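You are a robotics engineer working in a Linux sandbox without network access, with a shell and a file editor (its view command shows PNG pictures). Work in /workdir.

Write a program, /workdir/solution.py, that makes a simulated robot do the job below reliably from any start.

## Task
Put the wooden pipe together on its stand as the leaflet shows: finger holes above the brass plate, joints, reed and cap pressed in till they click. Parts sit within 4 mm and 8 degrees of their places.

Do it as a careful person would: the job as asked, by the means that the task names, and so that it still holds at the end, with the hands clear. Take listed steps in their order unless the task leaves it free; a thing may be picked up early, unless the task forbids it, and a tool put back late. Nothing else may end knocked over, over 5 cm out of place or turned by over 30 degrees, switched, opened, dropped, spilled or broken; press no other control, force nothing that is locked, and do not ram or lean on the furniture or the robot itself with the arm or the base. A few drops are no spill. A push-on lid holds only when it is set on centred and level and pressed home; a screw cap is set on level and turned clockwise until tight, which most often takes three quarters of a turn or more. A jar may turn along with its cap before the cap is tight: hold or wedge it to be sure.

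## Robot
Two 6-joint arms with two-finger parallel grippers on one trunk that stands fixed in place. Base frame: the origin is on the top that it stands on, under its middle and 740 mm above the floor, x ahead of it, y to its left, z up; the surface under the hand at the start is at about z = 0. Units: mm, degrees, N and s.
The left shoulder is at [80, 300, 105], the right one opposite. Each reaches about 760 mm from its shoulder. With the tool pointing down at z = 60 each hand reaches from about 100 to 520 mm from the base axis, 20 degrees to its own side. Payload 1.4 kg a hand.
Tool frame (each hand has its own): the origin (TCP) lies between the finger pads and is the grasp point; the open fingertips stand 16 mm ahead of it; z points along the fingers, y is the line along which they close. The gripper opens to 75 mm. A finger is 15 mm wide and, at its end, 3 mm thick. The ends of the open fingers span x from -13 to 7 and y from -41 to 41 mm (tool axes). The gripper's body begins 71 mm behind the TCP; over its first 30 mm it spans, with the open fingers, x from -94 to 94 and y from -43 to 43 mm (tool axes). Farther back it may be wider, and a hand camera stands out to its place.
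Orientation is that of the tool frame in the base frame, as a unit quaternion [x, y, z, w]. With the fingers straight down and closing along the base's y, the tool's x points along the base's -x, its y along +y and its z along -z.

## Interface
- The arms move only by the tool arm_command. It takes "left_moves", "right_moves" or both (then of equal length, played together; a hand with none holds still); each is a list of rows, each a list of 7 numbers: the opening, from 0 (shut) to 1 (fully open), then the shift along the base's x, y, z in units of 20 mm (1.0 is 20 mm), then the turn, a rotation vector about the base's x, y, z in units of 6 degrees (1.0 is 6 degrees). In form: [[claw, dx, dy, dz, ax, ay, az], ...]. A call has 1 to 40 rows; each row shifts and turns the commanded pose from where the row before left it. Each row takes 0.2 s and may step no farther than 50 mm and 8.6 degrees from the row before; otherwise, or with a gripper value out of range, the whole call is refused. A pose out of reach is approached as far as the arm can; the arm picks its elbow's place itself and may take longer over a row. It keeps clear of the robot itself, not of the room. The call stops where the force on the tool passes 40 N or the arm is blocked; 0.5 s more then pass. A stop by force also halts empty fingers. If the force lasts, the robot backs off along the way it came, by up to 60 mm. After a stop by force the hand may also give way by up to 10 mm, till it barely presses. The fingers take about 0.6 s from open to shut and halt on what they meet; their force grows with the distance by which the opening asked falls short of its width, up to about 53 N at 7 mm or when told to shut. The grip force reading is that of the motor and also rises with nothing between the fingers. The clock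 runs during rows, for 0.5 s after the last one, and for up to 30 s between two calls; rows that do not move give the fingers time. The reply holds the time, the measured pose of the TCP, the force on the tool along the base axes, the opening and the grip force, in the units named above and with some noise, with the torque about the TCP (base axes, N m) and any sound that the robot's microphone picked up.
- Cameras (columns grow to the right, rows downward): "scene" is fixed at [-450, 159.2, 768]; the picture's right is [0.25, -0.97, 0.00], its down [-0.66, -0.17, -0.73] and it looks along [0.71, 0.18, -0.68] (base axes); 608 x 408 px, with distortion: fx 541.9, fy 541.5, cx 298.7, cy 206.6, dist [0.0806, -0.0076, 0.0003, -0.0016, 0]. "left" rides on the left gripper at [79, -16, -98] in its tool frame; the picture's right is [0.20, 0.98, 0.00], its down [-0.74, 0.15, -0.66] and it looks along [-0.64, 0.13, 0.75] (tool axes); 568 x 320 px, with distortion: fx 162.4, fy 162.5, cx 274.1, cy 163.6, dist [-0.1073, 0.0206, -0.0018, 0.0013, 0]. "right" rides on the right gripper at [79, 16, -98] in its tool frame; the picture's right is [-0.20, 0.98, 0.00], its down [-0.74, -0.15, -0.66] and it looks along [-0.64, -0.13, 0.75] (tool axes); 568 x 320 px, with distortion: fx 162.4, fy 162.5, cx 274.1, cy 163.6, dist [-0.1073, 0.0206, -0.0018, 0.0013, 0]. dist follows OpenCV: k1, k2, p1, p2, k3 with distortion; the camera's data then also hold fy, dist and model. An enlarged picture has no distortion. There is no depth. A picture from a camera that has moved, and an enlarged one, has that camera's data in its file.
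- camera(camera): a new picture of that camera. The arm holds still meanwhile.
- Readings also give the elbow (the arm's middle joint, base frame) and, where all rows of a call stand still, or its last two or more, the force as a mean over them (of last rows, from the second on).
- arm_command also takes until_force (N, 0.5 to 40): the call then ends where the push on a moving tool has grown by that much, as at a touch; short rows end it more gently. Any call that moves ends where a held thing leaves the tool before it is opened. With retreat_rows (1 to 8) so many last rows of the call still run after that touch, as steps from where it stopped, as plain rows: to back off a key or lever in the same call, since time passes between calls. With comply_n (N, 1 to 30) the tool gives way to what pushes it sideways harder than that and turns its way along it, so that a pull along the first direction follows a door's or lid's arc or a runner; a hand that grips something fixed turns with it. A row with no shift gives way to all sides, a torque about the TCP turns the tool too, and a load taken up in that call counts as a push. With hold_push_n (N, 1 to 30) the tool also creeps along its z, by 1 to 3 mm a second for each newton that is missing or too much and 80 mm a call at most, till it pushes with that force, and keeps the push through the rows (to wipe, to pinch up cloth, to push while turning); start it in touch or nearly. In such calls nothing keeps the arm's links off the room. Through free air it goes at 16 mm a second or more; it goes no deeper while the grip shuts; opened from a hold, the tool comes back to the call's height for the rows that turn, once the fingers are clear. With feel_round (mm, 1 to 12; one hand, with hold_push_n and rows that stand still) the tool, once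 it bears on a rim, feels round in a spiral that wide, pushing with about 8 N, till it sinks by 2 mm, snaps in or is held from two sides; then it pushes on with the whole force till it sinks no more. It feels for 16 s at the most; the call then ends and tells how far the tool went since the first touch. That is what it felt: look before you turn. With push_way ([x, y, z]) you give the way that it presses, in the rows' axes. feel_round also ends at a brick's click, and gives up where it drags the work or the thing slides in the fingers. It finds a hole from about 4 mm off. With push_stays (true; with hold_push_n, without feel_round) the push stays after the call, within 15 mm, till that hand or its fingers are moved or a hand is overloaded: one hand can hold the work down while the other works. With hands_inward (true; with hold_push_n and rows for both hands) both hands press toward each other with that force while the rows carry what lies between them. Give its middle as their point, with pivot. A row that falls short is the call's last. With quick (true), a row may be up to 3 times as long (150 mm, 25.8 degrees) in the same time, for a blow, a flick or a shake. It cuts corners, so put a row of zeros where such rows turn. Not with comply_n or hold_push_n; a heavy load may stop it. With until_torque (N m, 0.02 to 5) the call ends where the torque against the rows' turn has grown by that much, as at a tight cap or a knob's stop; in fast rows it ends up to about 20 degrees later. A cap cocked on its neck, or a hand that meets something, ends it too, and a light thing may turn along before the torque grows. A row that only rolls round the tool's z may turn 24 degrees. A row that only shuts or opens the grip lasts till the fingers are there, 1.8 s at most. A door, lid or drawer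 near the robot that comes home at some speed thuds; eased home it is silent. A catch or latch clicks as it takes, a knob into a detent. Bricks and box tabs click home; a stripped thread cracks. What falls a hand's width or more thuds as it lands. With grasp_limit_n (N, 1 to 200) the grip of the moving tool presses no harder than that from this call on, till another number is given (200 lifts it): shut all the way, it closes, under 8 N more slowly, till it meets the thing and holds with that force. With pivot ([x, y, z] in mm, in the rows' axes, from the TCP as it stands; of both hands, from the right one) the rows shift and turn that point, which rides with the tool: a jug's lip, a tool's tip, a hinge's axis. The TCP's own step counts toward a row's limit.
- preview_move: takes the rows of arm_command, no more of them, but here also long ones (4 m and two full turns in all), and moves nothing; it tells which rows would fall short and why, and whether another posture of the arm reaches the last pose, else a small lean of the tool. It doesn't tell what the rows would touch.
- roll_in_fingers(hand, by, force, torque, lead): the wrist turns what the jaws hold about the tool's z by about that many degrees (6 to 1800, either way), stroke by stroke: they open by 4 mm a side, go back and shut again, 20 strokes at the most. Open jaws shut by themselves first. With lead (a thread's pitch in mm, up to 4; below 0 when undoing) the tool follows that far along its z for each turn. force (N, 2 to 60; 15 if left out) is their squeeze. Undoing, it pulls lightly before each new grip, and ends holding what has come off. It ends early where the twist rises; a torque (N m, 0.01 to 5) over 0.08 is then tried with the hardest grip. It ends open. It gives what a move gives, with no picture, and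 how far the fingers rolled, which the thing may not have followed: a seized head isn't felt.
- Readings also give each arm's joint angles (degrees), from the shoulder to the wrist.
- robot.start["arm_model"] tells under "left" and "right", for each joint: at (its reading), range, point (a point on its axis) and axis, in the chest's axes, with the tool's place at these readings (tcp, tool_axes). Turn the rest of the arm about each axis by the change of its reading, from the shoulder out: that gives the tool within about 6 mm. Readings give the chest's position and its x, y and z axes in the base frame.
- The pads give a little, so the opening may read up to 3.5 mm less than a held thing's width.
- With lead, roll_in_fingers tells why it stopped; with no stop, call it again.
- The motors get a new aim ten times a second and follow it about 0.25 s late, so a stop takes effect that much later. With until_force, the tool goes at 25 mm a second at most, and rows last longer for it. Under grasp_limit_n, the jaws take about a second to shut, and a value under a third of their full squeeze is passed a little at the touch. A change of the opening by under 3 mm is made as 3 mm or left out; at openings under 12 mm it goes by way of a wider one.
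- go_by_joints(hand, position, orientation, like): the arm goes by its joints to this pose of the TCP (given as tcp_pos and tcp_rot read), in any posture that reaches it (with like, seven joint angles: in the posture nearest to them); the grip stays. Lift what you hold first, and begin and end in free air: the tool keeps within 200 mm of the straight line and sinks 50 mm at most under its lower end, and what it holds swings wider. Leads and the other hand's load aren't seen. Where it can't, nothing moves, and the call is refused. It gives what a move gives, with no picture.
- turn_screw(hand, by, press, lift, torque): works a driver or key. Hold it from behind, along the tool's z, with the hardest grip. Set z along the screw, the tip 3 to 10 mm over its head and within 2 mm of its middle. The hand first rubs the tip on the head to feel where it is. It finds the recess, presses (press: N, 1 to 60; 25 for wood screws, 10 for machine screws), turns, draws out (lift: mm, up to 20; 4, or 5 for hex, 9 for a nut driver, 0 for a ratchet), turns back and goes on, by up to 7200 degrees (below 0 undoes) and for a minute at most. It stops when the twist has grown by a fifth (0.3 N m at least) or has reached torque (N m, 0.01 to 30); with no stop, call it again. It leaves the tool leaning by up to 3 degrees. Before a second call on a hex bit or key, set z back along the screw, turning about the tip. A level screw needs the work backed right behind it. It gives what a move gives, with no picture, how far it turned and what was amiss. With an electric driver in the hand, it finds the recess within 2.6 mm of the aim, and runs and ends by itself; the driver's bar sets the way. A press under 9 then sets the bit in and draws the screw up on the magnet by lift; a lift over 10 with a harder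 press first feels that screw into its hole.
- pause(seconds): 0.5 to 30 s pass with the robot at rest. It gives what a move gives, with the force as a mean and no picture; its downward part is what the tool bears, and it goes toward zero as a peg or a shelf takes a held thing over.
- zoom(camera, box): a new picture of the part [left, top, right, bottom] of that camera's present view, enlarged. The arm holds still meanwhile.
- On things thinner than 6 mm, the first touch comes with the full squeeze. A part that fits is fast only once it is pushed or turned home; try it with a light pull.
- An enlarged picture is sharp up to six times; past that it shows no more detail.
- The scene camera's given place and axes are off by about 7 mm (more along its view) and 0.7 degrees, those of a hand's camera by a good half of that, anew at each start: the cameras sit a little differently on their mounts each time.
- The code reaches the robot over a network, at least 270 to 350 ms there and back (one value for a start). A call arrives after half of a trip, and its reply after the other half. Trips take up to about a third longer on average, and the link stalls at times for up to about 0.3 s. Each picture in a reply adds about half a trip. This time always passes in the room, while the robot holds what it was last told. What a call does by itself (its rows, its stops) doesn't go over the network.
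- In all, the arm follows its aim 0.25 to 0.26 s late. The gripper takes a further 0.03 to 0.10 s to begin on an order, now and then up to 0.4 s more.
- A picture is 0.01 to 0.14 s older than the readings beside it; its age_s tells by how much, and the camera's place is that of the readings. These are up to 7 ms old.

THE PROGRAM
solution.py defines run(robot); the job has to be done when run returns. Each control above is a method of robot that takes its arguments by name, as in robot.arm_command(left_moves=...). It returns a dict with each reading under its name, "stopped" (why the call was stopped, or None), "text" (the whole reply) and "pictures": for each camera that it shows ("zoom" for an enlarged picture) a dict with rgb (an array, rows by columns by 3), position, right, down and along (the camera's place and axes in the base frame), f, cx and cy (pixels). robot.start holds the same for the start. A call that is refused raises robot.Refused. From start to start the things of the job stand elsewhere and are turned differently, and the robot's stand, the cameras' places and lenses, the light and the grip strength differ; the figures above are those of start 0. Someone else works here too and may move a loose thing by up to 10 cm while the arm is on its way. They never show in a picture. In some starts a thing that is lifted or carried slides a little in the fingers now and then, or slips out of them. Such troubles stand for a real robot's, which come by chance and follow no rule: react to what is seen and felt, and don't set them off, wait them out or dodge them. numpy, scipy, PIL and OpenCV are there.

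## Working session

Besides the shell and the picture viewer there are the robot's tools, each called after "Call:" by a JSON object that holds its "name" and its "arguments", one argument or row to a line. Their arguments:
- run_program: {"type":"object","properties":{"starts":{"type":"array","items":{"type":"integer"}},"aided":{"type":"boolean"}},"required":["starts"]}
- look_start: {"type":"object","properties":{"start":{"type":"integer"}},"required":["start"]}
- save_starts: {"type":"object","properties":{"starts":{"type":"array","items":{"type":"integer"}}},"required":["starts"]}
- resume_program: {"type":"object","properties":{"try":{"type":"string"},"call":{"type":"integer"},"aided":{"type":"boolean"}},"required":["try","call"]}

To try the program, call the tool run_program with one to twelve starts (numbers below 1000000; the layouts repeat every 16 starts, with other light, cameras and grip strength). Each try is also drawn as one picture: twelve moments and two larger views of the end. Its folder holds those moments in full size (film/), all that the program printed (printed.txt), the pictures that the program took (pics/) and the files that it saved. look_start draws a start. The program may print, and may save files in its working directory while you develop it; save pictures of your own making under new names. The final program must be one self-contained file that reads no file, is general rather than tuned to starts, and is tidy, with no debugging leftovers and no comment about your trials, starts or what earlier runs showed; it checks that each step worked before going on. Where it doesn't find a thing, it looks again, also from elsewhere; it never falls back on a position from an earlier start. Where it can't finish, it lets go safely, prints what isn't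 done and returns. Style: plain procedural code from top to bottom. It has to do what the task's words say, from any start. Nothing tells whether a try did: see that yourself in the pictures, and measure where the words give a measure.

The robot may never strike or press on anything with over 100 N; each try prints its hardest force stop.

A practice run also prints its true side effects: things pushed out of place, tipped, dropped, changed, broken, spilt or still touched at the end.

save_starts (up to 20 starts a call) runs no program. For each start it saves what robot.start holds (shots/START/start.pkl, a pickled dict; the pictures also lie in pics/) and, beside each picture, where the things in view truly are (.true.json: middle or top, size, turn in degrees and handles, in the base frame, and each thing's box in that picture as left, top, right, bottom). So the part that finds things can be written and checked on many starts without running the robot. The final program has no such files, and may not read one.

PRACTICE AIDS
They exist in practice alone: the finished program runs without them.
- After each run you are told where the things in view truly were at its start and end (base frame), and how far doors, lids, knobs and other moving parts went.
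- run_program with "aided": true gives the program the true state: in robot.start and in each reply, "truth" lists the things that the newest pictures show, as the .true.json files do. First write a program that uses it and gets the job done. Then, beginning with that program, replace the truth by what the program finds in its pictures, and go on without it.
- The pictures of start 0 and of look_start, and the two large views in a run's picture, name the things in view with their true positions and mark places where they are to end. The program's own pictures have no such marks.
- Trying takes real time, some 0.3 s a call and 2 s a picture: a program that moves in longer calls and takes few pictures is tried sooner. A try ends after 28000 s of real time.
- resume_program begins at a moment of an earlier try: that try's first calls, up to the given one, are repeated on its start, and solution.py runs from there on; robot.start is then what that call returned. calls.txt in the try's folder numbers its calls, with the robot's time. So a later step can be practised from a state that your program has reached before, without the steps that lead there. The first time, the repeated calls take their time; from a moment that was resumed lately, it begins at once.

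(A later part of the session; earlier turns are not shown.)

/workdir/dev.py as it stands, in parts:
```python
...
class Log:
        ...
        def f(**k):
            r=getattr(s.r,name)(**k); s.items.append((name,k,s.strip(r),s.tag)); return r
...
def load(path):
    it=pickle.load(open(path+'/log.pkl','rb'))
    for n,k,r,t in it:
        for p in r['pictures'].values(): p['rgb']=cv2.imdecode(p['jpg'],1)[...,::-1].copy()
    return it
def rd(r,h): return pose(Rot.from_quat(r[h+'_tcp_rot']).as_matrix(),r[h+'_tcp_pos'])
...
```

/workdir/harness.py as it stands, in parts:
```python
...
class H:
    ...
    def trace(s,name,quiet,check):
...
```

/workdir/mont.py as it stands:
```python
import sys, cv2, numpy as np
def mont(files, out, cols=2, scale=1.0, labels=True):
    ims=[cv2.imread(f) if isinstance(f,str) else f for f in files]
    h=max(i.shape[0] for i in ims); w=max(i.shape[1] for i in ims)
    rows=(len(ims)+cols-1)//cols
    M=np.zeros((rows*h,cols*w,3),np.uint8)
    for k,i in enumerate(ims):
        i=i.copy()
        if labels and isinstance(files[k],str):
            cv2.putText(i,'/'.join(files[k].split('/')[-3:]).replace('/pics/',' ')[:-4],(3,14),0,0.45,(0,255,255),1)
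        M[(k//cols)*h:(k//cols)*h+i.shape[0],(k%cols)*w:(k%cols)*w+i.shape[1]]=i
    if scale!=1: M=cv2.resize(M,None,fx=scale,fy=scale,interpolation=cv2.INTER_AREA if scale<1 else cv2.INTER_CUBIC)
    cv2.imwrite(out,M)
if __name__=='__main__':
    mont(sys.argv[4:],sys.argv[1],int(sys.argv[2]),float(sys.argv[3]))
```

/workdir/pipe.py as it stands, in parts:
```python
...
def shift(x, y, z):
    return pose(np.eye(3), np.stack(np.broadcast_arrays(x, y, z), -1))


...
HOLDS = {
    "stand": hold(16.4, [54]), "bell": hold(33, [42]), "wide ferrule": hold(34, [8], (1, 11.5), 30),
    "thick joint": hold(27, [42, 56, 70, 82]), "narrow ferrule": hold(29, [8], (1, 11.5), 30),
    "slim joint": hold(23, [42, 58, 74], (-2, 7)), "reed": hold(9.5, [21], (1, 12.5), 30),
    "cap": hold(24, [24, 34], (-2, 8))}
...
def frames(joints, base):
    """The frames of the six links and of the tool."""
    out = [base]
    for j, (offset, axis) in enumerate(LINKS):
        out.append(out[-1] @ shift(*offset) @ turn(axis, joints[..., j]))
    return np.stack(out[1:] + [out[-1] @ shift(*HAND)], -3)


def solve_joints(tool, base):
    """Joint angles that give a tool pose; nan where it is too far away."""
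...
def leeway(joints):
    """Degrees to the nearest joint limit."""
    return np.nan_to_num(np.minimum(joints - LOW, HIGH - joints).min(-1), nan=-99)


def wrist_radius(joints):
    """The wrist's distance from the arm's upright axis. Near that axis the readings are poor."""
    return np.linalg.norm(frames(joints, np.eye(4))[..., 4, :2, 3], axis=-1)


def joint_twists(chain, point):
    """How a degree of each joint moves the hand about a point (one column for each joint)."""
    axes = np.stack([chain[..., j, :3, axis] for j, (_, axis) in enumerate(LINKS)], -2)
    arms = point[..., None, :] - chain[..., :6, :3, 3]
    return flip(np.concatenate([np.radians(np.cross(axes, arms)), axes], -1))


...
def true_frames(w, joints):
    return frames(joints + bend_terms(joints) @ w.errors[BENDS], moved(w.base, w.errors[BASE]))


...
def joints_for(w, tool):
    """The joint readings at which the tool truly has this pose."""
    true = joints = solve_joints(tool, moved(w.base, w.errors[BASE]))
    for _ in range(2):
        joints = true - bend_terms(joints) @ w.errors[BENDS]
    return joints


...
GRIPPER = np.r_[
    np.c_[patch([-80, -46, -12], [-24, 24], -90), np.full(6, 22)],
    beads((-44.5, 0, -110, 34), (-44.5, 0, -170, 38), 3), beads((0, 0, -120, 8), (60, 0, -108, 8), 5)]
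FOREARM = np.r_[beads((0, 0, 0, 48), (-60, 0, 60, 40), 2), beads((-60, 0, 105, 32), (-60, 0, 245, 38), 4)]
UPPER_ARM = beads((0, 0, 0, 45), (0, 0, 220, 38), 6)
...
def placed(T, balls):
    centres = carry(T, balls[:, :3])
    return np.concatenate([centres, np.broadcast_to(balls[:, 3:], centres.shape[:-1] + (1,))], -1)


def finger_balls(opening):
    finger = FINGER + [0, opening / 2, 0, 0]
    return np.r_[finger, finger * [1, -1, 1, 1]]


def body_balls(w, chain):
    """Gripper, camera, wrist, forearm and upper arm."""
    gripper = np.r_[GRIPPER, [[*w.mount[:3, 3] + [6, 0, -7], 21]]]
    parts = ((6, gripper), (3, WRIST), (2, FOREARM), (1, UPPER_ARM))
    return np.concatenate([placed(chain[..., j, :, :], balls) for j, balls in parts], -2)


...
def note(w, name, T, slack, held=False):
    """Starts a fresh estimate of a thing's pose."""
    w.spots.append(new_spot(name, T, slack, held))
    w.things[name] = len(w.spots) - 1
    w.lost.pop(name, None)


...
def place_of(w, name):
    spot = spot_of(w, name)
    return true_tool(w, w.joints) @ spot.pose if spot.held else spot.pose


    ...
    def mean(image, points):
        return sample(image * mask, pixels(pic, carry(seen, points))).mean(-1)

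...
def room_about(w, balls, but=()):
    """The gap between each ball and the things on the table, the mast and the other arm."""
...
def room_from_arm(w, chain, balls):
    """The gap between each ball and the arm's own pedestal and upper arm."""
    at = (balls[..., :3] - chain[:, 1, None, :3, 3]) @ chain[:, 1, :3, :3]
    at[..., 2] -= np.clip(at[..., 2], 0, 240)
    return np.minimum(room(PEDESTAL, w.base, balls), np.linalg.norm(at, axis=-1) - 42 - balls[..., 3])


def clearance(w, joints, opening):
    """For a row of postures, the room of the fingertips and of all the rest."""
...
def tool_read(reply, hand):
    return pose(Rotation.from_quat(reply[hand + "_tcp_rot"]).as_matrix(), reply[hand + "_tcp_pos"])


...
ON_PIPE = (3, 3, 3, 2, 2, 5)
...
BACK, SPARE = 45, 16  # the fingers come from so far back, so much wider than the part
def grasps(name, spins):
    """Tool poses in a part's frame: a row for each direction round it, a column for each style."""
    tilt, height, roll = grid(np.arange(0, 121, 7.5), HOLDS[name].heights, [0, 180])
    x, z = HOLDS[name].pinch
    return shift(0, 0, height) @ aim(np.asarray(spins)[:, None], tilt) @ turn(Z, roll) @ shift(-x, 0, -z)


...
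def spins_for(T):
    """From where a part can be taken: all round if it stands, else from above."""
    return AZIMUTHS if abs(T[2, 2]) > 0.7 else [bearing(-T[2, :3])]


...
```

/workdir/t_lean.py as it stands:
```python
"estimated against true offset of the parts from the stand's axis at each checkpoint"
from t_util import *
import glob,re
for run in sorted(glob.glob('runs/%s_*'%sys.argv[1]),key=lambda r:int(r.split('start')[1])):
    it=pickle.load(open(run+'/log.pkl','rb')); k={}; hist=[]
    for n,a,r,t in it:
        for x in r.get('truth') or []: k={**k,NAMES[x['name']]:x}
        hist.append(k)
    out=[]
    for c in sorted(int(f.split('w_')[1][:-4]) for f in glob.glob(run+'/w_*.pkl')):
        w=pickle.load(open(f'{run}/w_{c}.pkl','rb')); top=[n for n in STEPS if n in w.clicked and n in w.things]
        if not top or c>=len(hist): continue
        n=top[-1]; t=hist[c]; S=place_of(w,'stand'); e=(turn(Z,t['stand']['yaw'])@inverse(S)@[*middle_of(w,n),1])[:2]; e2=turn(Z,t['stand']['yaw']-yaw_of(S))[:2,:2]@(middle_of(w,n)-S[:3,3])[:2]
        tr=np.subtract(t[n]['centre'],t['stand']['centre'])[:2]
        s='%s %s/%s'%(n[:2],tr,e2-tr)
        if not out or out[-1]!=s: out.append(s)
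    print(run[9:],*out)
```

```bash
cd /workdir && for s in 15 2 8 9; do echo == $s; awk '/straighten\(/{f=1} f' runs/015_start$s/trace.txt | grep "lean\|straightened\|in place\|gripped\|TEXT\|FAIL" | cut -c1-170; done; python3 t_lean.py 015; grep -n "eased" runs/015_start9/trace.txt runs/013_start10/trace.txt | cut -c1-160
```

```text
== 15
 629  968.5   lean [ 6.6 -2.5  0.0]
 629  968.5     in place -1.40 tilt 60.00
 637  980.6       gripped 22.50 [-0.1  0.2 -0.6 -0.3 -0.1 -0.1]
 642  986.6   straightened [-0.0 -0.9  0.0] [0.7 0.0 2.2]
 650  999.7   lean [ 4.7 -2.0  0.0]
 650  999.7     in place -1.40 tilt 60.00
 658 1012.8       gripped 22.50 [ 0.4 -0.3 -0.6 -0.5  0.0  0.0]
 663 1018.8   straightened [-0.2 -0.1  0.0] [-0.6 -0.8 -0.3]
 671 1030.8   lean [ 3.6 -2.5  0.0]
 671 1030.8     in place -1.40 tilt 60.00
 679 1043.1       gripped 22.50 [ 0.9 -0.7 -0.6 -0.0  0.0 -0.1]
 684 1048.9   straightened [ 1.1 -0.9  0.0] [-0.1 -0.7  0.5]
 692 1060.0   lean [ 2.7 -2.4  0.0]
 692 1060.0     in place -1.40 tilt 52.50
 704 1077.0       gripped 22.50 [ 0.2  0.5  0.9 -0.2 -0.2  0.2]
 709 1082.6   straightened [-0.8 -0.7  0.0] [ 1.9 -1.5 -0.2]
 717 1093.4   lean [ 2.5 -2.9  0.0]
 717 1093.4     in place -1.40 tilt 52.50
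 725 1105.2       gripped 22.50 [ 0.6 -1.1 -0.6  0.1  0.4 -0.6]
 730 1111.0   straightened [-0.3 -1.3  0.0] [-0.2 -0.7  0.5]
== 2
 922 1386.6   lean [1.5 6.5 0.0]
 922 1386.6     in place -1.41 tilt 52.50
 934 1401.7       gripped 23.10 [-0.3 -0.7 -0.5 -0.2  0.0 -0.0]
 939 1407.5   straightened [0.3 1.2 0.0] [0.1 0.9 0.2]
 947 1418.6   lean [1.8 6.4 0.0]
 947 1418.6     in place -1.40 tilt 52.50
 955 1429.3       gripped 23.10 [ 0.3  0.1  0.0  0.2  0.0 -0.2]
 960 1435.1   straightened [1.0 0.6 0.0] [3.1 2.8 2.7]
 968 1445.3   lean [2.1 5.0 0.0]
 968 1445.3     in place -1.39 tilt 52.50
 978 1458.6       gripped 23.10 [ 0.8 -0.3  0.6  0.2 -0.0  0.0]
 983 1464.3   straightened [0.4 0.9 0.0] [1.4 1.6 0.8]
 991 1476.7   lean [2.1 3.7 0.0]
 991 1476.7     in place -1.40 tilt 52.50
1003 1491.9       gripped 23.10 [ 0.1  0.6  0.5 -0.1  0.1 -0.1]
1008 1497.6   straightened [-0.3  1.5  0.0] [ 1.3  0.1 -0.3]
1016 1510.6   lean [1.6 4.2 0.0]
1016 1510.6     in place -1.39 tilt 52.50
1028 1526.6       gripped 23.10 [ 0.5 -0.3 -0.2 -0.4 -0.1  0.1]
1033 1532.3   straightened [-0.0  1.0  0.0] [ 2.4  2.1 -0.4]
== 8
 800 1269.9   lean [5.0 1.1 0.0]
 800 1269.9     in place -1.48 tilt 60.00
 810 1284.6       gripped 23.10 [ 0.2  0.1  0.5 -0.1 -0.4  0.1]
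 815 1290.5   straightened [0.3 0.2 0.0] [ 1.1 -0.6 -0.1]
 823 1303.6   lean [5.0 1.7 0.0]
 823 1303.6     in place -1.52 tilt 67.50
 835 1320.3       gripped 22.80 [-0.0 -0.5  0.3  0.2 -0.0  0.3]
 840 1326.1   straightened [ 0.5 -0.8  0.0] [0.4 0.7 0.2]
 849 1340.5   lean [3.5 2.6 0.0]
 849 1340.5     in place -1.55 tilt 67.50
 860 1357.3       gripped 22.50 [ 0.9 -1.1 -0.2  0.1 -0.1 -0.2]
 865 1363.2   straightened [0.4 0.1 0.0] [ 1.0 -0.1  1.6]
 873 1376.9   lean [1.9 1.7 0.0]
== 9
 871 1406.3   lean [9.0 1.0 0.0]
 871 1406.3     in place -1.53 tilt 67.50
 881 1420.7       gripped 22.40 [ 0.1  0.2 -0.2 -0.1 -0.1  0.1]
 886 1426.9   straightened [ 0.1 -0.7  0.0] [1.1 0.8 1.2]
 894 1439.5   lean [4.6 2.1 0.0]
 894 1439.5     in place -1.56 tilt 67.50
 904 1455.3       gripped 22.40 [ 0.7 -0.1  0.1  0.1 -0.1  0.0]
 909 1461.0   straightened [0.4 0.5 0.0] [ 1.5 -1.0 -1.1]
 917 1471.5   lean [2.7 0.6 0.0]
 917 1471.5     in place -1.56 tilt 67.50
 927 1485.1       gripped 22.40 [ 0.4 -0.0  0.7 -0.2 -0.1  0.2]
 932 1490.8   straightened [-0.1  0.2  0.0] [ 1.4 -0.3 -0.9]
 940 1503.0   lean [4.0 0.1 0.0]
 940 1503.0     in place -1.54 tilt 67.50
 952 1519.3       gripped 22.40 [ 0.2 -0.0 -0.1 -0.1  0.1 -0.0]
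 957 1525.0   straightened [ 0.9 -0.7  0.0] [1.5 0.9 0.5]
 965 1537.7   lean [2.5 0.6 0.0]
start1 th [ 2.0  1.0]/[-0.8  0.6] th [ 2.0  1.0]/[-1.0  0.6] th [ 2.0  1.0]/[-0.5  0.2] th [ 1.0  1.0]/[ 0.6  1.4]
start2 th [-1.0 -1.0]/[-0.2 -0.0] th [-1.0 -1.0]/[-0.3  0.1] th [-1.0 -1.0]/[-0.5  0.1] th [ 0.0  0.0]/[-1.7 -0.4] th [ 1.0  0.0]/[-1.9  0.1] sl [ 0.0  0.0]/[-0.6  0.8] sl [ 1.0  2.0]/[-1.7 -1.2] re [ 7.0  9.0]/[-0.3  0.3] re [ 4.0  6.0]/[ 2.5  3.5] ca [ 3.0  5.0]/[ 1.3  0.6] ca [ 3.0  5.0]/[-1.5  1.4] ca [ 3.0  5.0]/[-1.2  1.3] ca [ 2.0  4.0]/[ 0.0  0.9] ca [ 2.0  4.0]/[ 0.1 -0.3] ca [ 2.0  3.0]/[-0.5  1.2] ca [ 2.0  3.0]/[-2.1 -2.1]
start8 th [ 0.0  0.0]/[ 1.1 -0.1] th [ 0.0  0.0]/[ 0.9 -0.2] th [ 0.0  0.0]/[ 0.6 -0.7] th [ 1.0  0.0]/[-0.3 -0.7] th [ 1.0  0.0]/[-0.2 -0.7] sl [-1.0  2.0]/[ 1.4 -0.3] sl [-1.0  2.0]/[ 1.3 -0.3] re [ 2.0  3.0]/[ 1.1  0.1] re [ 2.0  3.0]/[ 1.2  0.1] ca [ 4.0 -1.0]/[ 2.7  3.7] ca [ 4.0 -1.0]/[ 2.8  3.7] ca [ 4.0 -1.0]/[ 0.9  1.8] ca [ 2.0  0.0]/[ 2.9  1.5] ca [ 1.0  0.0]/[ 2.4  2.4] ca [ 0.0  0.0]/[ 1.9  1.5]
start9 th [-1.0  0.0]/[-0.4  0.4] th [-1.0  0.0]/[-0.7  0.4] th [-1.0  0.0]/[-0.5  0.3] th [ 0.0  0.0]/[-1.5  0.5] th [ 0.0  0.0]/[-1.4  0.5] sl [-2.0 -3.0]/[ 0.6  1.0] sl [-2.0 -3.0]/[ 0.6  1.1] re [ 1.0 -4.0]/[-1.1  1.2] ca [ 9.0  0.0]/[-0.2  1.6] ca [ 9.0  0.0]/[-0.0  1.2] ca [ 4.0 -1.0]/[ 0.6  3.3] ca [ 3.0  0.0]/[-0.3  0.7] ca [ 2.0 -1.0]/[ 2.0  1.2] ca [ 2.0  0.0]/[ 0.5  0.8]
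start12 th [ 0.0  0.0]/[-0.3 -0.2] th [ 0.0  0.0]/[-0.2 -0.2] th [ 1.0  1.0]/[-1.2 -1.1] th [ 1.0  1.0]/[-1.1 -1.1] sl [ 1.0 -1.0]/[ 1.0  0.5] sl [ 0.0  0.0]/[ 2.1 -0.5] sl [ 1.0  2.0]/[ 0.3 -2.1] sl [ 1.0  1.0]/[ 0.3 -1.1] re [ 3.0  2.0]/[ 1.1 -0.2] re [ 3.0  2.0]/[ 1.4 -0.2]
start13 th [ 1.0  0.0]/[-1.7 -0.3] th [ 1.0  0.0]/[-1.6 -0.1] th [ 1.0  0.0]/[-1.6 -0.2]
start14 th [ 0.0 -1.0]/[-0.6  0.3] th [ 0.0 -1.0]/[-0.6  0.4] th [ 0.0 -1.0]/[-0.4  0.2] th [ 0.0  0.0]/[-3.3 -1.0] th [ 0.0  0.0]/[-0.7  0.4] sl [-2.0  0.0]/[ 0.4 -0.2] sl [ 0.0  0.0]/[-1.7 -0.3] sl [ 2.0  1.0]/[-3.6 -1.1]
start15 th [ 1.0 -2.0]/[-0.5  0.4] th [ 1.0 -2.0]/[-0.2  0.7] th [ 1.0 -2.0]/[-0.1  1.0] th [ 3.0 -1.0]/[-2.0 -0.1] th [ 3.0 -1.0]/[-0.6  1.0] sl [ 3.0 -3.0]/[ 1.0  1.6] re [ 7.0 -3.0]/[ 0.9  0.8] ca [ 6.0 -3.0]/[ 0.3  0.8] ca [ 6.0 -3.0]/[ 0.3  0.9] ca [ 6.0 -3.0]/[ 0.6  0.6] ca [ 3.0 -3.0]/[ 1.7  1.1] ca [ 2.0 -3.0]/[ 1.5  0.6] ca [ 1.0 -4.0]/[ 1.7  1.7] ca [ 1.0 -4.0]/[ 1.4  1.2] ca [ 1.0 -4.0]/[-1.4  2.8]
runs/015_start9/trace.txt:486: 404  712.5         eased [ 0.5  0.1 -3.4 -0.1  0.1 -0.1] F [-4.8  0.0  1.8]
runs/015_start9/trace.txt:567: 456  788.0     eased [ 1.1 -0.8 -6.7 -0.0  0.4 -0.4] F [ 0.2 -0.3  0.1]
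runs/015_start9/trace.txt:757: 599  992.9         eased [ 2.9 -0.3 -1.8  0.4 -0.8 -0.4] F [-0.9  0.9  2.9]
runs/015_start9/trace.txt:825: 646 1061.2     eased [  5.3  -0.5 -13.9   0.6  -1.4  -0.1] F [-0.4  0.6  3.7]
runs/015_start9/trace.txt:938: 727 1186.4         eased [ 3.6  0.5 -1.8  0.6 -1.3 -0.0] F [-0.2 -0.2  2.2]
runs/015_start9/trace.txt:1077: 843 1358.6         eased [ 4.6 -0.0 -4.3  0.8 -1.1  0.1] F [-0.8 -0.6  1.3]
runs/013_start10/trace.txt:264: 205  317.6         eased [ 0.5 -1.1 -0.4  0.1  0.0  0.1] F [ 0.4  0.9 -0.7]
runs/013_start10/trace.txt:317: 251  396.8     eased [-0.0 -0.8 -7.9  0.1  0.5 -0.1] F [ 1.0  0.3 -0.1]
runs/013_start10/trace.txt:430: 348  528.4         eased [-0.2 -1.1 -1.5 -0.1  0.3 -0.2] F [-0.4  0.4  0.4]
runs/013_start10/trace.txt:523: 416  630.0     eased [ 3.2 -0.6 -9.4 -0.3 -1.0 -0.2] F [ 0.4 -0.1  2.2]
runs/013_start10/trace.txt:592: 468  715.1       eased [ 5.1 -1.1 -2.7  0.2 -1.6  0.3] F [0.7 0.6 5.3]
runs/013_start10/trace.txt:636: 503  768.8     eased [ 2.6  0.1 -2.3 -0.1 -1.4  0.4] F [-2.1  0.4  0.7]
runs/013_start10/trace.txt:713: 567  862.0       eased [ 2.9 -1.6 -1.9 -0.3 -0.9  0.1] F [-0.9  0.1 -0.3]
```

```bash
cd /workdir && cat t_plan.py t_util.py; sed -n '/fit_part(slim/,/fit_part(reed/p' runs/015_start9/trace.txt | grep "bear\|eased\|in place\|on pipe\|inserted\|TEXT\|gripped" | cut -c1-170;  sed -n '/fit_part(slim/,/fit_part(reed/p' runs/013_start9/trace.txt | grep "bear\|eased\|in place\|on pipe\|inserted\|TEXT\|gripped\|press" | cut -c1-170
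```

```text
"plans for all layouts from true places"
from t_reed import *
from harness import brief
import pipe,time
from multiprocessing import Pool
def work(s):
    out=[]; pipe.dbg=lambda *a: out.append(' '.join(brief(v) for v in a[1 if a[0]=='plan' else 0:-3 if a[0]=='plan' else None]))
    w,tr=world_of(s); yaw=yaw_of(tr['stand'])
    for n,r in STEPS.items():
        if n=='reed':
            a=wrap(bearing(tr['stand'][:3,3]-w.base[:3,3])-yaw,180); out.append('a%.0f'%a)
            if abs(a)>45: spin_estimate(w,'thick joint',a-25*np.sign(a))
        p=plan_carry(w,n)
        if p and p.relay is not None: note(w,n,p.relay,ON_TABLE); plan_carry(w,n)
        note(w,n,place_for(w,n,r.seat,yaw),ON_PIPE)
    return s,out
if __name__=='__main__':
    t=time.time()
    with Pool(2) as pool: R=pool.map(work,range(16))
    for s,o in R:
        print(s,' '.join('%s:%s/t%s/r%s'%(l[:4],l.split(' pick')[0].split()[-1],l.split('tilt ')[1].split('.')[0],l.split('roll ')[1].split()[0]) if 'pick' in l else l[:11] for l in o))
    print(time.time()-t)
import sys,pickle,json; sys.path.insert(0,'/workdir')
import numpy as np, cv2
import pipe as P
from pipe import *
from dev import load
from mont import mont
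np.set_printoptions(suppress=True,linewidth=220,precision=1,sign=' ',floatmode='fixed')
cv2.setNumThreads(1)
NAMES={'pipe stand':'stand','joint rack':'rack','pipe bell':'bell','wide ferrule':'wide ferrule','narrow ferrule':'narrow ferrule','thick pipe joint':'thick joint','slim pipe joint':'slim joint','cane reed':'reed','reed cap':'cap','leaflet':'leaflet'}
def tpose(t):
    n=NAMES[t['name']]; return shift(*t['centre'])@turn(Z,t['yaw'])@turn(Y,t['tilt'])@shift(0,0,-t['size'][2]/2)
def truth(s):
    return {NAMES[x['name']]:tpose(x) for c in('scene','left','right') for x in json.load(open(f'/workdir/shots/{s%16}/pics/000_{c}.true.json'))['things']}
def cpose(p): return pose(Rotation.from_matrix(np.array([p['right'],p['down'],p['along']]).T).as_matrix(),p['position'])
def rpose(r,h): return pose(Rotation.from_quat(r[h+'_tcp_rot']).as_matrix(),r[h+'_tcp_pos'])
def world(start,h):
    side=1 if h=='left' else -1; w=SimpleNamespace(hand=h,side=side,base=shift(60,300*side,105),errors=ERRORS.copy(),spread=np.diag(ERROR_SPREAD**2),spots=[],things={},lost={},sightings=[],opening=75,idle=np.zeros((0,4)))
    w.mount=inverse(rpose(start,h))@cpose(start['pictures'][h]); w.scene=cpose(start['pictures']['scene']); w.joints=solve_joints(rpose(start,h),w.base); return w
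def dots(im,uv,c,k=1,r=.7):
    for a,b in (uv+.5)*k-.5:
        if abs(a)<1e4 and abs(b)<1e4: cv2.circle(im,(int(a*16),int(b*16)),int(r*16),c,-1,cv2.LINE_AA,4)
def draw(w,pic,names=None,k=1,balls=False,im=None,seen=None,c=(255,0,0)):
    if im is None: im=cv2.resize(pic.rgb[...,::-1],None,fx=k,fy=k,interpolation=cv2.INTER_CUBIC)
    C=camera_of(w,pic.joints,pic.by_hand)
    for n in (w.things if names is None else names):
        S=expect(w,pic,spot_of(w,n))[0] if seen is None else seen
        pts,d,sh=shown_edges(w,pic,n,S); dots(im,pixels(pic,carry(S,pts)),c,k)
    if balls:
        B=robot_balls(w,pic.joints,pic.opening); c=carry(inverse(C),B[:,:3])
        for p,uv,r in zip(c,pixels(pic,c),B[:,3]):
            if p[2]>r+10: cv2.circle(im,tuple(int(v*k) for v in uv),int(k*r*pic.focal/p[2]),(0,255,0),1,cv2.LINE_AA)
    return im
 541  907.9         gripped 22.20 [ 0.1 -0.5  0.1 -0.1  0.1 -0.1]
 578  966.2         gripped 22.40 [ 0.3  0.3 -0.4  0.1 -0.3  0.3]
 598  991.3         bear 2.50 [-1.6 -0.6 -3.3 -0.1  0.5 -0.3] F [ 0.1 -1.1  3.8] w 22.70 True
 599  992.9         eased [ 2.9 -0.3 -1.8  0.4 -0.8 -0.4] F [-0.9  0.9  2.9]
 599  992.9         inserted slim joint 99.41 [0.0 0.0]
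 610 1009.6   on pipe slim joint [1.7 0.3 7.8] tilt 1.25
 622 1019.6     in place -1.62 tilt 52.50
 634 1038.6       gripped 22.70 [ 0.8 -1.0  0.3  0.2 -0.0 -0.2]
 636 1041.4     bear 2.50 [-1.4  0.2 -1.1 -0.2  0.1  0.0] F [0.2 0.1 0.9] w 22.70 True
 637 1042.9     bear 5.00 [-1.9 -0.1 -3.3 -0.2  0.5  0.2] F [ 0.2 -0.3  1.9] w 22.70 True
 638 1044.4     bear 7.50 [-1.2  0.0 -5.0 -0.3  0.4  0.1] F [-0.5 -0.4  5.9] w 22.70 True
 639 1045.8     bear 10.00 [-2.6 -1.0 -9.3 -0.2  0.7  0.1] F [ 0.5  0.0 10.7] w 22.70 True
 640 1047.4     bear 12.50 [ -1.8  -0.6 -11.3  -0.3   0.0  -0.2] F [-1.6 -0.9 16.3] w 22.70 True
 641 1048.8     bear 15.00 [ -1.3  -2.1 -14.5  -0.3   0.4  -0.3] F [-2.2  0.7 18.2] w 22.70 True
 642 1050.2     bear 17.50 [ -0.6  -1.8 -15.8  -0.2   0.0  -0.3] F [-6.1 -0.3 21.3] w 22.70 True
 643 1051.8     bear 20.00 [ -0.1  -1.9 -17.0  -0.2   0.0  -0.3] F [-1.9 -0.4 21.6] w 22.70 True
 644 1053.2     bear 22.50 [ -0.1  -2.0 -19.3  -0.6   0.1  -0.4] F [-1.8 -0.5 23.1] w 22.70 True
 645 1054.7     TEXT heard: snap
 645 1054.7     bear 25.00 [  0.1  -2.6 -22.9  -0.6   0.6  -0.3] F [-1.2 -2.5 26.0] w 22.90 True
 646 1061.2     eased [  5.3  -0.5 -13.9   0.6  -1.4  -0.1] F [-0.4  0.6  3.7]
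 654 1073.9   on pipe slim joint [ 1.8 -0.7 -1.0] tilt 2.55
 672 1102.9         gripped 27.10 [ 0.2  0.0  0.5 -0.0 -0.4  0.2]
 416  656.0         gripped 22.40 [ 0.3 -0.2 -0.2  0.0  0.0 -0.3]
 437  696.1         gripped 22.20 [ 0.2  0.0  0.1  0.3 -0.1  0.4]
 464  727.8         bear 2.50 [-0.5 -0.3 -2.6 -0.2  0.1 -0.1] F [ 0.6 -0.5  4.0] w 22.70 True
 465  729.5         eased [-1.6  0.1 -0.6 -0.2 -0.4 -0.0] F [ 0.4 -0.4  1.0]
 465  729.5         inserted slim joint 99.38 [0.0 0.0]
 473  741.3   on pipe slim joint [ 3.4  0.2 10.9] tilt 1.35
 478  746.7   CHECKPOINT 478 press
 478  746.7   press(slim joint)
 478  746.7     press -1.61 az 210 tilt 60.00
 490  764.7       gripped 22.70 [ 0.1  0.4  0.8 -0.1 -0.1 -0.1]
 492  767.5     bear 2.50 [-0.5 -1.4 -0.8  0.1  0.0 -0.2] F [ 0.6 -0.1  1.5] w 22.70 True
 493  769.0     bear 5.00 [-0.9 -1.4 -3.0 -0.0  0.6 -0.2] F [1.5 0.7 5.3] w 22.70 True
 494  770.6     bear 7.50 [-1.5 -1.4 -8.3 -0.3  1.2 -0.2] F [ 2.5 -0.6  2.5] w 22.70 True
 495  772.3     bear 10.00 [ -0.3  -2.3 -11.9  -0.3   0.4  -0.4] F [ 0.4  0.7 11.7] w 22.70 True
 496  774.0     bear 12.50 [ -1.3  -1.7 -14.5  -0.6   0.0  -0.4] F [-1.0 -2.2 15.3] w 22.70 True
 497  775.8     TEXT heard: snap
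 497  775.8     bear 15.00 [ -1.0  -2.3 -19.1  -0.9   0.7  -0.4] F [-1.9 -0.9 15.6] w 22.70 True
 498  780.0     eased [  0.5  -0.4 -12.5  -0.1  -0.8  -0.4] F [-1.0 -0.9  0.3]
 506  792.3   on pipe slim joint [ 0.8 -1.4  3.5] tilt 1.33
 510  799.0   CHECKPOINT 510 press
 510  799.0   press(slim joint)
 510  799.0     press -1.66 az 210 tilt 60.00
 520  813.7       gripped 22.70 [ 1.1  0.4  0.6 -0.1 -0.0  0.0]
 528  825.9   on pipe slim joint [ 0.7 -0.0  3.8] tilt 1.34
 532  833.0   CHECKPOINT 532 press
 532  833.0   press(slim joint)
 532  833.0     press -1.65 az 210 tilt 60.00
 540  845.6       gripped 22.70 [ 0.3  0.5 -0.2 -0.1  0.3 -0.1]
 548  857.8   on pipe slim joint [ 1.2 -0.2  1.4] tilt 0.89
```

```bash
cd /workdir && cat > t_flex.py <<'EOF'
"hidden compliance of the joints from unloading after presses"
from t_util import *
import glob,re
rows=[]
for run in sorted(glob.glob('runs/015_*'))+sorted(glob.glob('runs/013_*')):
    it=pickle.load(open(run+'/log.pkl','rb')); L=open(run+'/trace.txt').read().split('\n')
    w=pickle.load(open(sorted(glob.glob(run+'/w_*.pkl'),key=lambda f:int(f.split('w_')[1][:-4]))[-1],'rb')); h=w.hand
    last=None
    for l in L:
        if ' bear ' in l: last=int(l.split()[0])
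        if ' eased ' in l and last:
            e=int(l.split()[0]); a,b=it[last][2],it[e][2]; Fa,Fb=np.array(a[h+'_ft_force']),np.array(b[h+'_ft_force'])
            if Fa[2]>9 and Fb[2]>-0.5:
                Ta,Tb=tool_read(a,h),tool_read(b,h); q=solve_joints(Ta,w.base); ch=frames(q,w.base)
                lv=np.degrees(joint_twists(ch,ch[-1,:3,3])[2])/1000
                rows.append((run[5:],e,Fa[2]-Fb[2],Tb[2,3]-Ta[2,3],lv,w.errors[6:10]))
            last=None
dF=np.array([r[2] for r in rows]); dz=np.array([r[3] for r in rows]); lv=np.array([r[4] for r in rows])
A=np.radians(lv**2*1000)*dF[:,None]
for cols in ([1,2,3,4],[1,2,3],[2,3],[2],[3]):
    c=np.linalg.lstsq(A[:,cols],dz,rcond=None)[0]; print(cols,np.round(c,3).tolist(),'rms %.2f'%np.std(dz-A[:,cols]@c))
print('const %.3f rms %.2f'%((dF@dz)/(dF@dF),np.std(dz-dF*(dF@dz)/(dF@dF))),len(dz))
print('levers',np.round(np.abs(lv).mean(0),2).tolist(),np.round(lv.std(0),2).tolist())
print('sag',np.round(np.mean([r[5] for r in rows],0),3).tolist(),np.round(np.std([r[5] for r in rows],0),3).tolist())
for r in rows[:40]: print(r[0],r[1],'%.1f %.1f %.2f'%(r[2],r[3],r[3]/r[2]),np.round(r[4][1:5],2).tolist())
EOF
python3 t_flex.py
```

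```text
[1, 2, 3, 4] [0.047, 0.098, 0.248, 0.288] rms 1.78
[1, 2, 3] [0.048, 0.098, 0.25] rms 1.78
[2, 3] [0.153, 0.076] rms 1.83
[2] [0.166] rms 1.84
[3] [0.875] rms 2.34
const 0.443 rms 2.41 57
levers [0.0, 0.28, 0.39, 0.15, 0.01, 0.0] [0.0, 0.07, 0.04, 0.05, 0.01, 0.0]
sag [0.381, 0.129, 0.179, 0.613] [0.145, 0.052, 0.076, 0.122]
015_start1 354 12.5 3.3 0.26 [-0.41, -0.34, -0.09, 0.0]
015_start12 545 18.4 12.1 0.66 [-0.3, -0.44, -0.19, 0.0]
015_start12 647 18.2 9.8 0.54 [-0.3, -0.36, -0.14, -0.01]
015_start12 697 17.9 11.1 0.62 [-0.3, -0.39, -0.16, -0.01]
015_start13 377 17.1 5.1 0.30 [-0.2, -0.33, -0.08, -0.0]
015_start14 254 15.3 4.2 0.27 [-0.26, -0.34, -0.09, -0.0]
015_start14 432 14.0 7.0 0.50 [-0.25, -0.43, -0.19, 0.0]
015_start15 297 10.5 4.7 0.45 [-0.3, -0.34, -0.09, -0.0]
015_start15 472 13.1 5.7 0.44 [-0.3, -0.4, -0.15, 0.0]
015_start15 600 9.7 7.1 0.73 [-0.31, -0.47, -0.23, 0.01]
015_start2 559 18.5 11.3 0.61 [-0.38, -0.4, -0.15, -0.01]
015_start2 795 9.4 4.5 0.48 [-0.4, -0.39, -0.15, -0.03]
015_start8 404 11.0 3.4 0.31 [-0.22, -0.34, -0.09, 0.0]
015_start8 584 21.1 7.6 0.36 [-0.22, -0.42, -0.18, 0.01]
015_start8 659 23.6 7.8 0.33 [-0.22, -0.37, -0.15, 0.01]
015_start8 772 11.0 3.4 0.31 [-0.23, -0.41, -0.19, 0.01]
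015_start9 456 14.8 2.2 0.15 [-0.23, -0.33, -0.08, -0.0]
015_start9 646 22.3 9.0 0.40 [-0.23, -0.41, -0.18, -0.0]
015_start9 727 8.6 5.4 0.63 [-0.23, -0.37, -0.16, 0.0]
015_start9 843 17.5 9.6 0.55 [-0.25, -0.42, -0.2, 0.01]
013_start0 230 12.3 2.0 0.16 [-0.35, -0.34, -0.09, -0.0]
013_start0 343 10.9 0.7 0.06 [-0.35, -0.34, -0.1, -0.0]
013_start0 371 8.9 8.2 0.92 [-0.35, -0.37, -0.13, -0.0]
013_start0 470 11.3 9.5 0.84 [-0.34, -0.48, -0.23, 0.0]
013_start0 545 8.5 5.9 0.69 [-0.35, -0.49, -0.24, 0.0]
013_start0 576 5.6 3.7 0.66 [-0.35, -0.39, -0.17, -0.0]
013_start1 269 9.6 2.7 0.28 [-0.41, -0.35, -0.1, 0.0]
013_start10 251 11.9 2.4 0.20 [-0.33, -0.32, -0.07, 0.0]
013_start10 416 12.9 8.1 0.63 [-0.34, -0.43, -0.18, 0.0]
013_start10 468 14.9 10.7 0.72 [-0.34, -0.38, -0.14, -0.01]
013_start10 503 21.4 12.5 0.58 [-0.34, -0.45, -0.2, -0.02]
013_start10 567 12.4 8.3 0.67 [-0.36, -0.49, -0.24, 0.0]
013_start11 357 17.0 6.5 0.38 [-0.22, -0.42, -0.19, -0.01]
013_start11 464 16.5 7.5 0.45 [-0.22, -0.4, -0.19, -0.01]
013_start11 514 18.4 8.7 0.47 [-0.22, -0.41, -0.19, 0.01]
013_start11 620 10.2 5.1 0.50 [-0.21, -0.42, -0.2, 0.02]
013_start2 261 9.9 1.5 0.15 [-0.39, -0.32, -0.07, -0.0]
013_start2 412 19.6 12.0 0.61 [-0.39, -0.39, -0.15, 0.0]
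013_start2 561 13.2 5.2 0.39 [-0.38, -0.35, -0.12, -0.05]
013_start3 363 11.7 3.2 0.27 [-0.19, -0.35, -0.1, -0.0]
```

```bash
cd /workdir && cat t_reed.py | head -30; cat t_map.py | head -30; cat t_self2.py | head -60
```

```text
from t_util import *
import pipe
def world_of(s):
    st=pickle.load(open(f'shots/{s}/start.pkl','rb')); st.setdefault('text',''); tr=truth(s); w=begin(SimpleNamespace(start=st),'left' if tr['stand'][1,3]>0 else 'right'); w.floor,w.margin=0,15
    if 'reed' not in tr: tr['reed']=tr['rack']@shift(58,0,11)
    if 'leaflet' not in tr: tr['leaflet']={12:shift(591,79,0)@turn(Z,-140),15:shift(540,-70,0)@turn(Z,-45)}[s]
    if 'cap' not in tr: tr['cap']=tpose({'name': 'reed cap', 'centre': [19.0, -128.0, 12.0], 'size': [24.0, 24.0, 53.0], 'yaw': -39.0, 'tilt': 90})
    d=tr['stand'][:3,3]-w.base[:3,3]; d[2]=0
    if np.linalg.norm(d)<235: tr['stand']=shift(*42*unit(d))@tr['stand']
    for n,T in tr.items(): note(w,n,T,ON_TABLE)
    w.table=np.array([middle_of(w,n)[:2] for n in w.things if n!='leaflet']); w.faced={'reed','slim joint'}
    return w,tr
if __name__=='__main__':
  for s in range(16):
    w,tr=world_of(s)
    for n,r in list(STEPS.items())[:5]: note(w,n,place_for(w,n,r.seat,yaw_of(tr['stand'])),ON_PIPE)
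    T=tr['reed']; g=grasps('reed',AZIMUTHS); f=lambda a:' '.join('%4.1f'%-v if np.isfinite(v) else '   .' for v in a)
    S=place_for(w,'reed',94,yaw_of(tr['stand']))
    print(s,'reed r %.0f'%np.hypot(*(T-w.base)[:2,3]),'stand r %.0f'%np.hypot(*(tr['stand']-w.base)[:2,3]), 'rack rel yaw %.0f'%wrap(yaw_of(tr['rack'])-bearing((T-w.base)[:3,3])))
    print('  take',f(ease(w,'reed',T,g,40).max(0).reshape(-1,2).max(1)[:13]),'| any',f(ease(w,'reed',T,g,40,True).max(0).reshape(-1,2).max(1)[:13]))
    print('  put ',f(ease(w,'reed',S,g,33).max(0).reshape(-1,2).max(1)[:13]),'| any',f(ease(w,'reed',S,g,33,True).max(0).reshape(-1,2).max(1)[:13]))
from t_util import *
import pipe
def setup(s):
    st=pickle.load(open(f'shots/{s}/start.pkl','rb')); st.setdefault('text',''); tr=truth(s); w=begin(SimpleNamespace(start=st),'left' if tr['stand'][1,3]>0 else 'right'); w.floor,w.margin=0,15
    for n,T in tr.items(): note(w,n,T,ON_TABLE)
    return w,tr
def table(w,n,T,rise,h,roll=0):
    az0=bearing(T[:3,3]-w.base[:3,3]); g=grasps(n,az0+np.arange(-150,151,10)-yaw_of(T)).reshape(31,-1,len(STEPS[n].heights),2,4,4)[:,:13,h,roll]
    tools=T@g; J=joints_for(w,np.array([tools,tools@shift(0,0,-45),shift(0,0,rise)@tools])); pl=leeway(J).min(0)
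    Jf=np.nan_to_num(J); gaps=np.reshape(clearance(w,Jf.reshape(-1,6),STEPS[n].width+16),(2,3,31,13)).min(1); lim=np.minimum(Jf-LOW,HIGH-Jf).min(0).argmin(-1)
    return [''.join('#' if pl[i,j]>3 and gaps[1,i,j]>3 else ('c' if gaps[1,i,j]<-8 else '+') if pl[i,j]>3 else '.' if pl[i,j]<-90 else str(lim[i,j]+1) for i in range(31)) for j in range(13)]
if __name__=='__main__':
  for s in map(int,sys.argv[1:]):
    w,tr=setup(s); cols=[]
    for n,r in STEPS.items():
        T=place_for(w,n,r.seat); note(w,n,T,ON_PIPE)
        if n in('thick joint','reed','cap'): cols+=[table(w,n,T,r.entry-r.seat+20,-1,k) for k in ((0,1) if n!='reed' else (0,))]
    print(s,'thick r0, thick r180, reed, cap r0, cap r180')
    for j in range(13): print('%3d'%(j*7.5),*[c[j] for c in cols],sep=' | ')
from t_self import *
from scipy.optimize import minimize
a,b,_=own(good); good=good[np.minimum(a.min(1),b.min(1))<60][::2]
J=np.r_[good,bad]; y=np.r_[np.ones(len(good)),-np.ones(len(bad))]; wt=np.where(y>0,1,4.)
C=frames(J,w.base); _,up,B=own(J); up=up; at=B[...,:3]-w.base[:3,3]; rad=B[...,3]
isf=np.arange(B.shape[1])<2*len(FINGER)
def gaps(p):
    R,top,px,py,pz,ur,ur2=p
    cyl=np.maximum(np.hypot(at[...,0],at[...,1])-R,at[...,2]-top)-rad
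    pl=np.max([abs(at[...,0])-px,abs(at[...,1])-py,at[...,2]-pz],0)-rad
    return np.array([cyl.min(1),pl.min(1),(up-np.where(isf,ur,ur2)).min(1)])
def loss(p): return (wt*np.logaddexp(0,-y*gaps(p).min(0)/3)).sum()
p0=[50,40,40,104,-90,0,0]; r=minimize(loss,[55,40,50,120,-60,0,0],method='Nelder-Mead',options=dict(maxfev=700,initial_simplex=np.array([55,40,50,120,-60,0,0])+np.r_[np.zeros((1,7)),np.eye(7)*10]))
for p in(p0,r.x):
    g=gaps(p); m=g.min(0); print(np.array(p,float),loss(p),'bad',np.percentile(m[y<0],[10,50,90,98,100]),'good',np.percentile(m[y>0],[0,1,5]),'bad>3:',(m[y<0]>3).sum(),'good<3',(m[y>0]<3).sum(),len(good),np.bincount(g.argmin(0)[y<0]))
for k in np.where(y<0)[0][np.argsort(-m[y<0])[:25]]: print(J[k],g[:,k])
print(own(np.array([[-.7,-23.2,139.6,72.5,-5.5,42.1]]))[0].min(),own(np.array([[-.7,-23.2,139.6,72.5,-5.5,42.1]]))[1].min())
```

```bash
cd /workdir && cat > t_why.py <<'EOF'
from t_util import *
def why(w,name,T,grips,rise=40):
    trial=SimpleNamespace(**{**vars(w),'things':dict(w.things),'spots':list(w.spots)}); note(trial,name,T,ON_PIPE)
    for g in grips.reshape(-1,4,4):
        t=T@g; q=joints_for(w,np.array([t,t@shift(0,0,-BACK),shift(0,0,rise)@t]))
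        if leeway(q).min()<-5: continue
        tips,rest=clearance(trial,q,HOLDS[name].width+SPARE); ch=true_frames(w,q); rd=frames(q,w.base)
        balls=np.concatenate([placed(ch[:,-1],finger_balls(40)),body_balls(w,ch)],1); hand=len(UPPER_ARM)+len(FOREARM)
        print('tilt %.0f'%np.degrees(np.arccos(-t[2,2])),'q',q[0],'lee',leeway(q),'tips',tips,'rest',rest,'own',room_from_arm(w,ch,balls[:,:-hand]).min(1),'read',room_from_arm(w,rd,placed(rd[:,-1],np.r_[finger_balls(40),GRIPPER])).min(1),'wr',wrist_radius(q),'about',room_about(trial,balls[:,50:]).min(1))
if __name__=='__main__':
    w=pickle.load(open('runs/015_start12/w_775.pkl','rb')); T=place_of(w,'cap'); why(w,'cap',T,grasps('cap',spins_for(T)))
EOF
python3 t_why.py
```

```text
tilt 45 q [-101.7   32.6  111.0   79.1   -6.9   12.5] lee [ 8.9 -1.2  1.0] tips [  2.0  19.9  25.4] rest [-62.3 -65.3 -64.6] own [ 36.3  39.8  28.6] read [ 37.3  66.1  37.0] wr [ 306.6  337.3  306.1] about [-62.3 -65.3 -64.6]
tilt 45 q [-102.2   34.2  108.1   80.4   -6.6   12.2] lee [ 7.6 -2.5 -0.1] tips [  1.9  25.1  25.4] rest [-63.6 -65.9 -64.0] own [ 40.4  41.9  32.0] read [ 46.4  75.2  46.1] wr [ 316.3  347.1  315.8] about [-63.6 -65.9 -64.0]
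tilt 38 q [-101.1   25.6  115.3   74.3   -5.9   14.0] lee [ 13.7   3.5   5.3] tips [  1.9  22.0  25.4] rest [-59.4 -62.8 -60.6] own [ 34.6  40.3  28.9] read [ 37.8  62.5  37.5] wr [ 293.4  319.6  292.9] about [-59.4 -62.8 -60.6]
tilt 38 q [-101.5   27.3  112.5   75.4   -5.7   13.6] lee [ 12.6   2.5   4.4] tips [  1.9  25.8  25.4] rest [-63.4 -67.3 -64.5] own [ 39.6  43.6  33.0] read [ 46.9  71.6  46.6] wr [ 303.1  329.4  302.6] about [-63.4 -67.3 -64.5]
tilt 30 q [-100.2   18.4  119.7   69.5   -4.8   15.5] lee [ 18.5   8.2   9.5] tips [  2.0  24.7  25.5] rest [-55.8 -62.8 -56.8] own [ 31.1  38.5  27.8] read [ 38.5  58.7  38.2] wr [ 278.0  299.3  277.5] about [-55.8 -62.8 -56.8]
tilt 30 q [-100.7   20.2  117.1   70.4   -4.5   15.1] lee [ 17.6   7.4   8.9] tips [  2.0  26.0  25.5] rest [-57.5 -66.1 -58.6] own [ 36.9  42.8  32.6] read [ 47.6  67.8  47.3] wr [ 287.7  309.0  287.1] about [-57.5 -66.1 -58.6]
tilt 23 q [-99.2  11.1 124.3  64.8  -3.4  17.2] lee [ 23.2  12.7  13.7] tips [  2.2  27.0  25.6] rest [-47.0 -58.0 -48.0] own [ 25.7  34.4  25.3] read [ 39.4  54.7  39.1] wr [ 260.6  276.7  260.1] about [-47.0 -58.0 -48.0]
tilt 23 q [-99.8  12.9 121.9  65.4  -3.2  16.7] lee [ 22.6  12.2  13.3] tips [  2.2  27.0  25.7] rest [-53.4 -59.9 -54.5] own [ 32.1  39.6  30.6] read [ 48.4  63.8  48.1] wr [ 270.3  286.4  269.7] about [-53.4 -59.9 -54.5]
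tilt 15 q [-97.9   3.6 129.0  60.3  -1.8  18.9] lee [ 27.7  16.9  17.8] tips [  2.5  28.9  25.9] rest [-34.0 -43.8 -35.8] own [ 18.4  28.2  21.4] read [ 40.3  50.6  40.0] wr [ 241.6  252.3  241.1] about [-34.0 -43.8 -35.8]
tilt 15 q [-98.5   5.5 126.8  60.6  -1.7  18.3] lee [ 27.4  16.7  17.8] tips [  2.5  28.9  25.9] rest [-41.5 -50.5 -42.5] own [ 25.2  33.9  27.0] read [ 49.4  59.6  49.0] wr [ 251.2  261.8  250.7] about [-41.5 -50.5 -42.5]
tilt 8 q [-96.2  -4.1 133.8  56.0   0.1  20.8] lee [ 32.0  20.9  21.8] tips [  3.0  30.2  26.3] rest [-15.2 -24.1 -18.0] own [  9.4  20.1  15.9] read [ 40.0  45.5  40.2] wr [ 221.4  226.4  220.8] about [-15.2 -24.1 -18.0]
tilt 8 q [-97.0  -2.0 131.8  55.9   0.2  20.1] lee [ 32.1  21.0  22.1] tips [  3.0  30.2  26.3] rest [-24.8 -33.1 -27.7] own [ 16.4  25.9  21.7] read [ 49.0  54.3  49.2] wr [ 230.9  235.9  230.3] about [-24.8 -33.1 -27.7]
tilt 0 q [-94.1 -12.0 138.6  51.9   2.5  22.9] lee [ 36.1  24.4  25.6] tips [  3.5  31.0  26.7] rest [ 4.3  2.2  2.6] own [-0.9 10.6  9.1] read [ 32.0  36.5  36.5] wr [ 200.3  199.7  199.7] about [ 4.3  2.2  2.6]
tilt 0 q [-95.1  -9.7 136.8  51.5   2.5  22.0] lee [ 36.5  25.0  26.2] tips [  3.5  31.0  26.7] rest [-5.4 -7.5 -7.1] own [  5.7  16.0  14.6] read [ 41.1  43.3  43.2] wr [ 209.7  209.1  209.1] about [-5.4 -7.5 -7.1]
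tilt 7 q [-91.5 -20.0 143.3  48.3   5.4  25.2] lee [ 31.7  27.4  29.1] tips [  2.7  29.9  26.0] rest [-3.8  8.3  9.1] own [-11.8   0.3   1.1] read [ 23.8  30.2  31.9] wr [ 178.9  172.9  178.3] about [ 17.4  30.2  24.8]
tilt 7 q [-92.7 -17.6 141.8  47.4   5.3  24.0] lee [ 33.2  28.4  30.1] tips [  2.7  30.0  26.1] rest [  1.9  12.7  14.0] own [-6.1  4.7  6.0] read [ 32.9  35.7  38.7] wr [ 188.1  182.1  187.5] about [  7.7  20.4  15.0]
tilt 15 q [-88.1 -28.1 148.0  45.2   9.1  27.9] lee [ 27.0  29.6  32.2] tips [  2.0  28.3  25.5] rest [-10.4  -1.3   0.2] own [-18.4  -9.3  -7.8] read [ 15.6  22.1  28.2] wr [ 157.6  146.7  157.0] about [ 31.7  43.1  34.3]
tilt 15 q [-89.7 -25.6 146.7  43.8   8.7  26.4] lee [ 28.3  31.2  33.6] tips [  2.0  28.4  25.5] rest [-6.2  1.2  4.1] own [-14.2  -6.8  -3.9] read [ 24.7  31.1  36.5] wr [ 166.6  155.5  166.0] about [ 21.9  37.7  34.2]
tilt 22 q [-83.7 -36.3 152.5  42.9  13.7  31.0] lee [ 22.5  30.2  31.1] tips [  1.5  26.2  25.0] rest [-9.4 -8.2 -8.9] own [-17.4 -16.2 -16.9] read [ 10.0  18.4  27.0] wr [ 136.9  122.0  136.4] about [ 46.9  63.9  46.9]
tilt 22 q [ -53.3  -51.0  163.4   55.6   21.7 -118.4] lee [-0.4 12.8  0.0] tips [  2.2  26.9  25.6] rest [-49.7 -59.6 -44.1] own [-29.5 -34.9 -26.8] read [-24.9 -29.8 -22.1] wr [ 80.2  73.5  80.1] about [ 46.7  63.6  58.7]
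tilt 22 q [-85.7 -33.7 151.6  40.8  13.0  29.0] lee [ 23.4  30.9  31.9] tips [  1.4  26.3  25.0] rest [-7.2 -8.8 -6.7] own [-15.2 -16.8 -14.7] read [ 16.5  23.1  31.7] wr [ 145.7  130.3  145.1] about [ 37.1  54.0  39.8]
tilt 30 q [-77.9 -44.4 156.9  41.4  19.7  34.8] lee [ 18.1  26.1  27.0] tips [  1.0  23.7  24.6] rest [ -3.7 -10.2 -15.2] own [-11.7 -18.2 -23.2] read [  7.2  12.6  17.9] wr [ 117.7  100.2  117.3] about [ 62.8  85.0  62.8]
tilt 30 q [ -40.7  -51.6  166.9   55.1   30.6 -106.1] lee [  8.1  15.0  12.3] tips [  2.0  24.5  25.5] rest [-75.0 -68.1 -53.0] own [-41.4 -38.7 -30.7] read [-37.5 -34.0 -26.5] wr [ 73.2  70.5  73.2] about [ 64.8  87.0  64.8]
tilt 30 q [-80.7 -41.8 156.2  38.6  18.5  32.2] lee [ 18.8  26.3  27.5] tips [  1.0  23.7  24.7] rest [ -4.0 -13.6 -14.3] own [-12.0 -21.6 -22.3] read [  8.5  14.0  21.9] wr [ 126.0  107.6  125.5] about [ 52.9  75.1  52.9]
tilt 30 q [ -48.1  -52.3  167.3   51.4   29.3 -114.3] lee [  3.7  17.2   4.1] tips [  2.0  24.6  25.5] rest [-74.2 -63.4 -41.5] own [-41.7 -36.2 -24.7] read [-37.1 -31.7 -20.8] wr [ 76.6  70.8  76.5] about [ 54.9  77.1  62.3]
```

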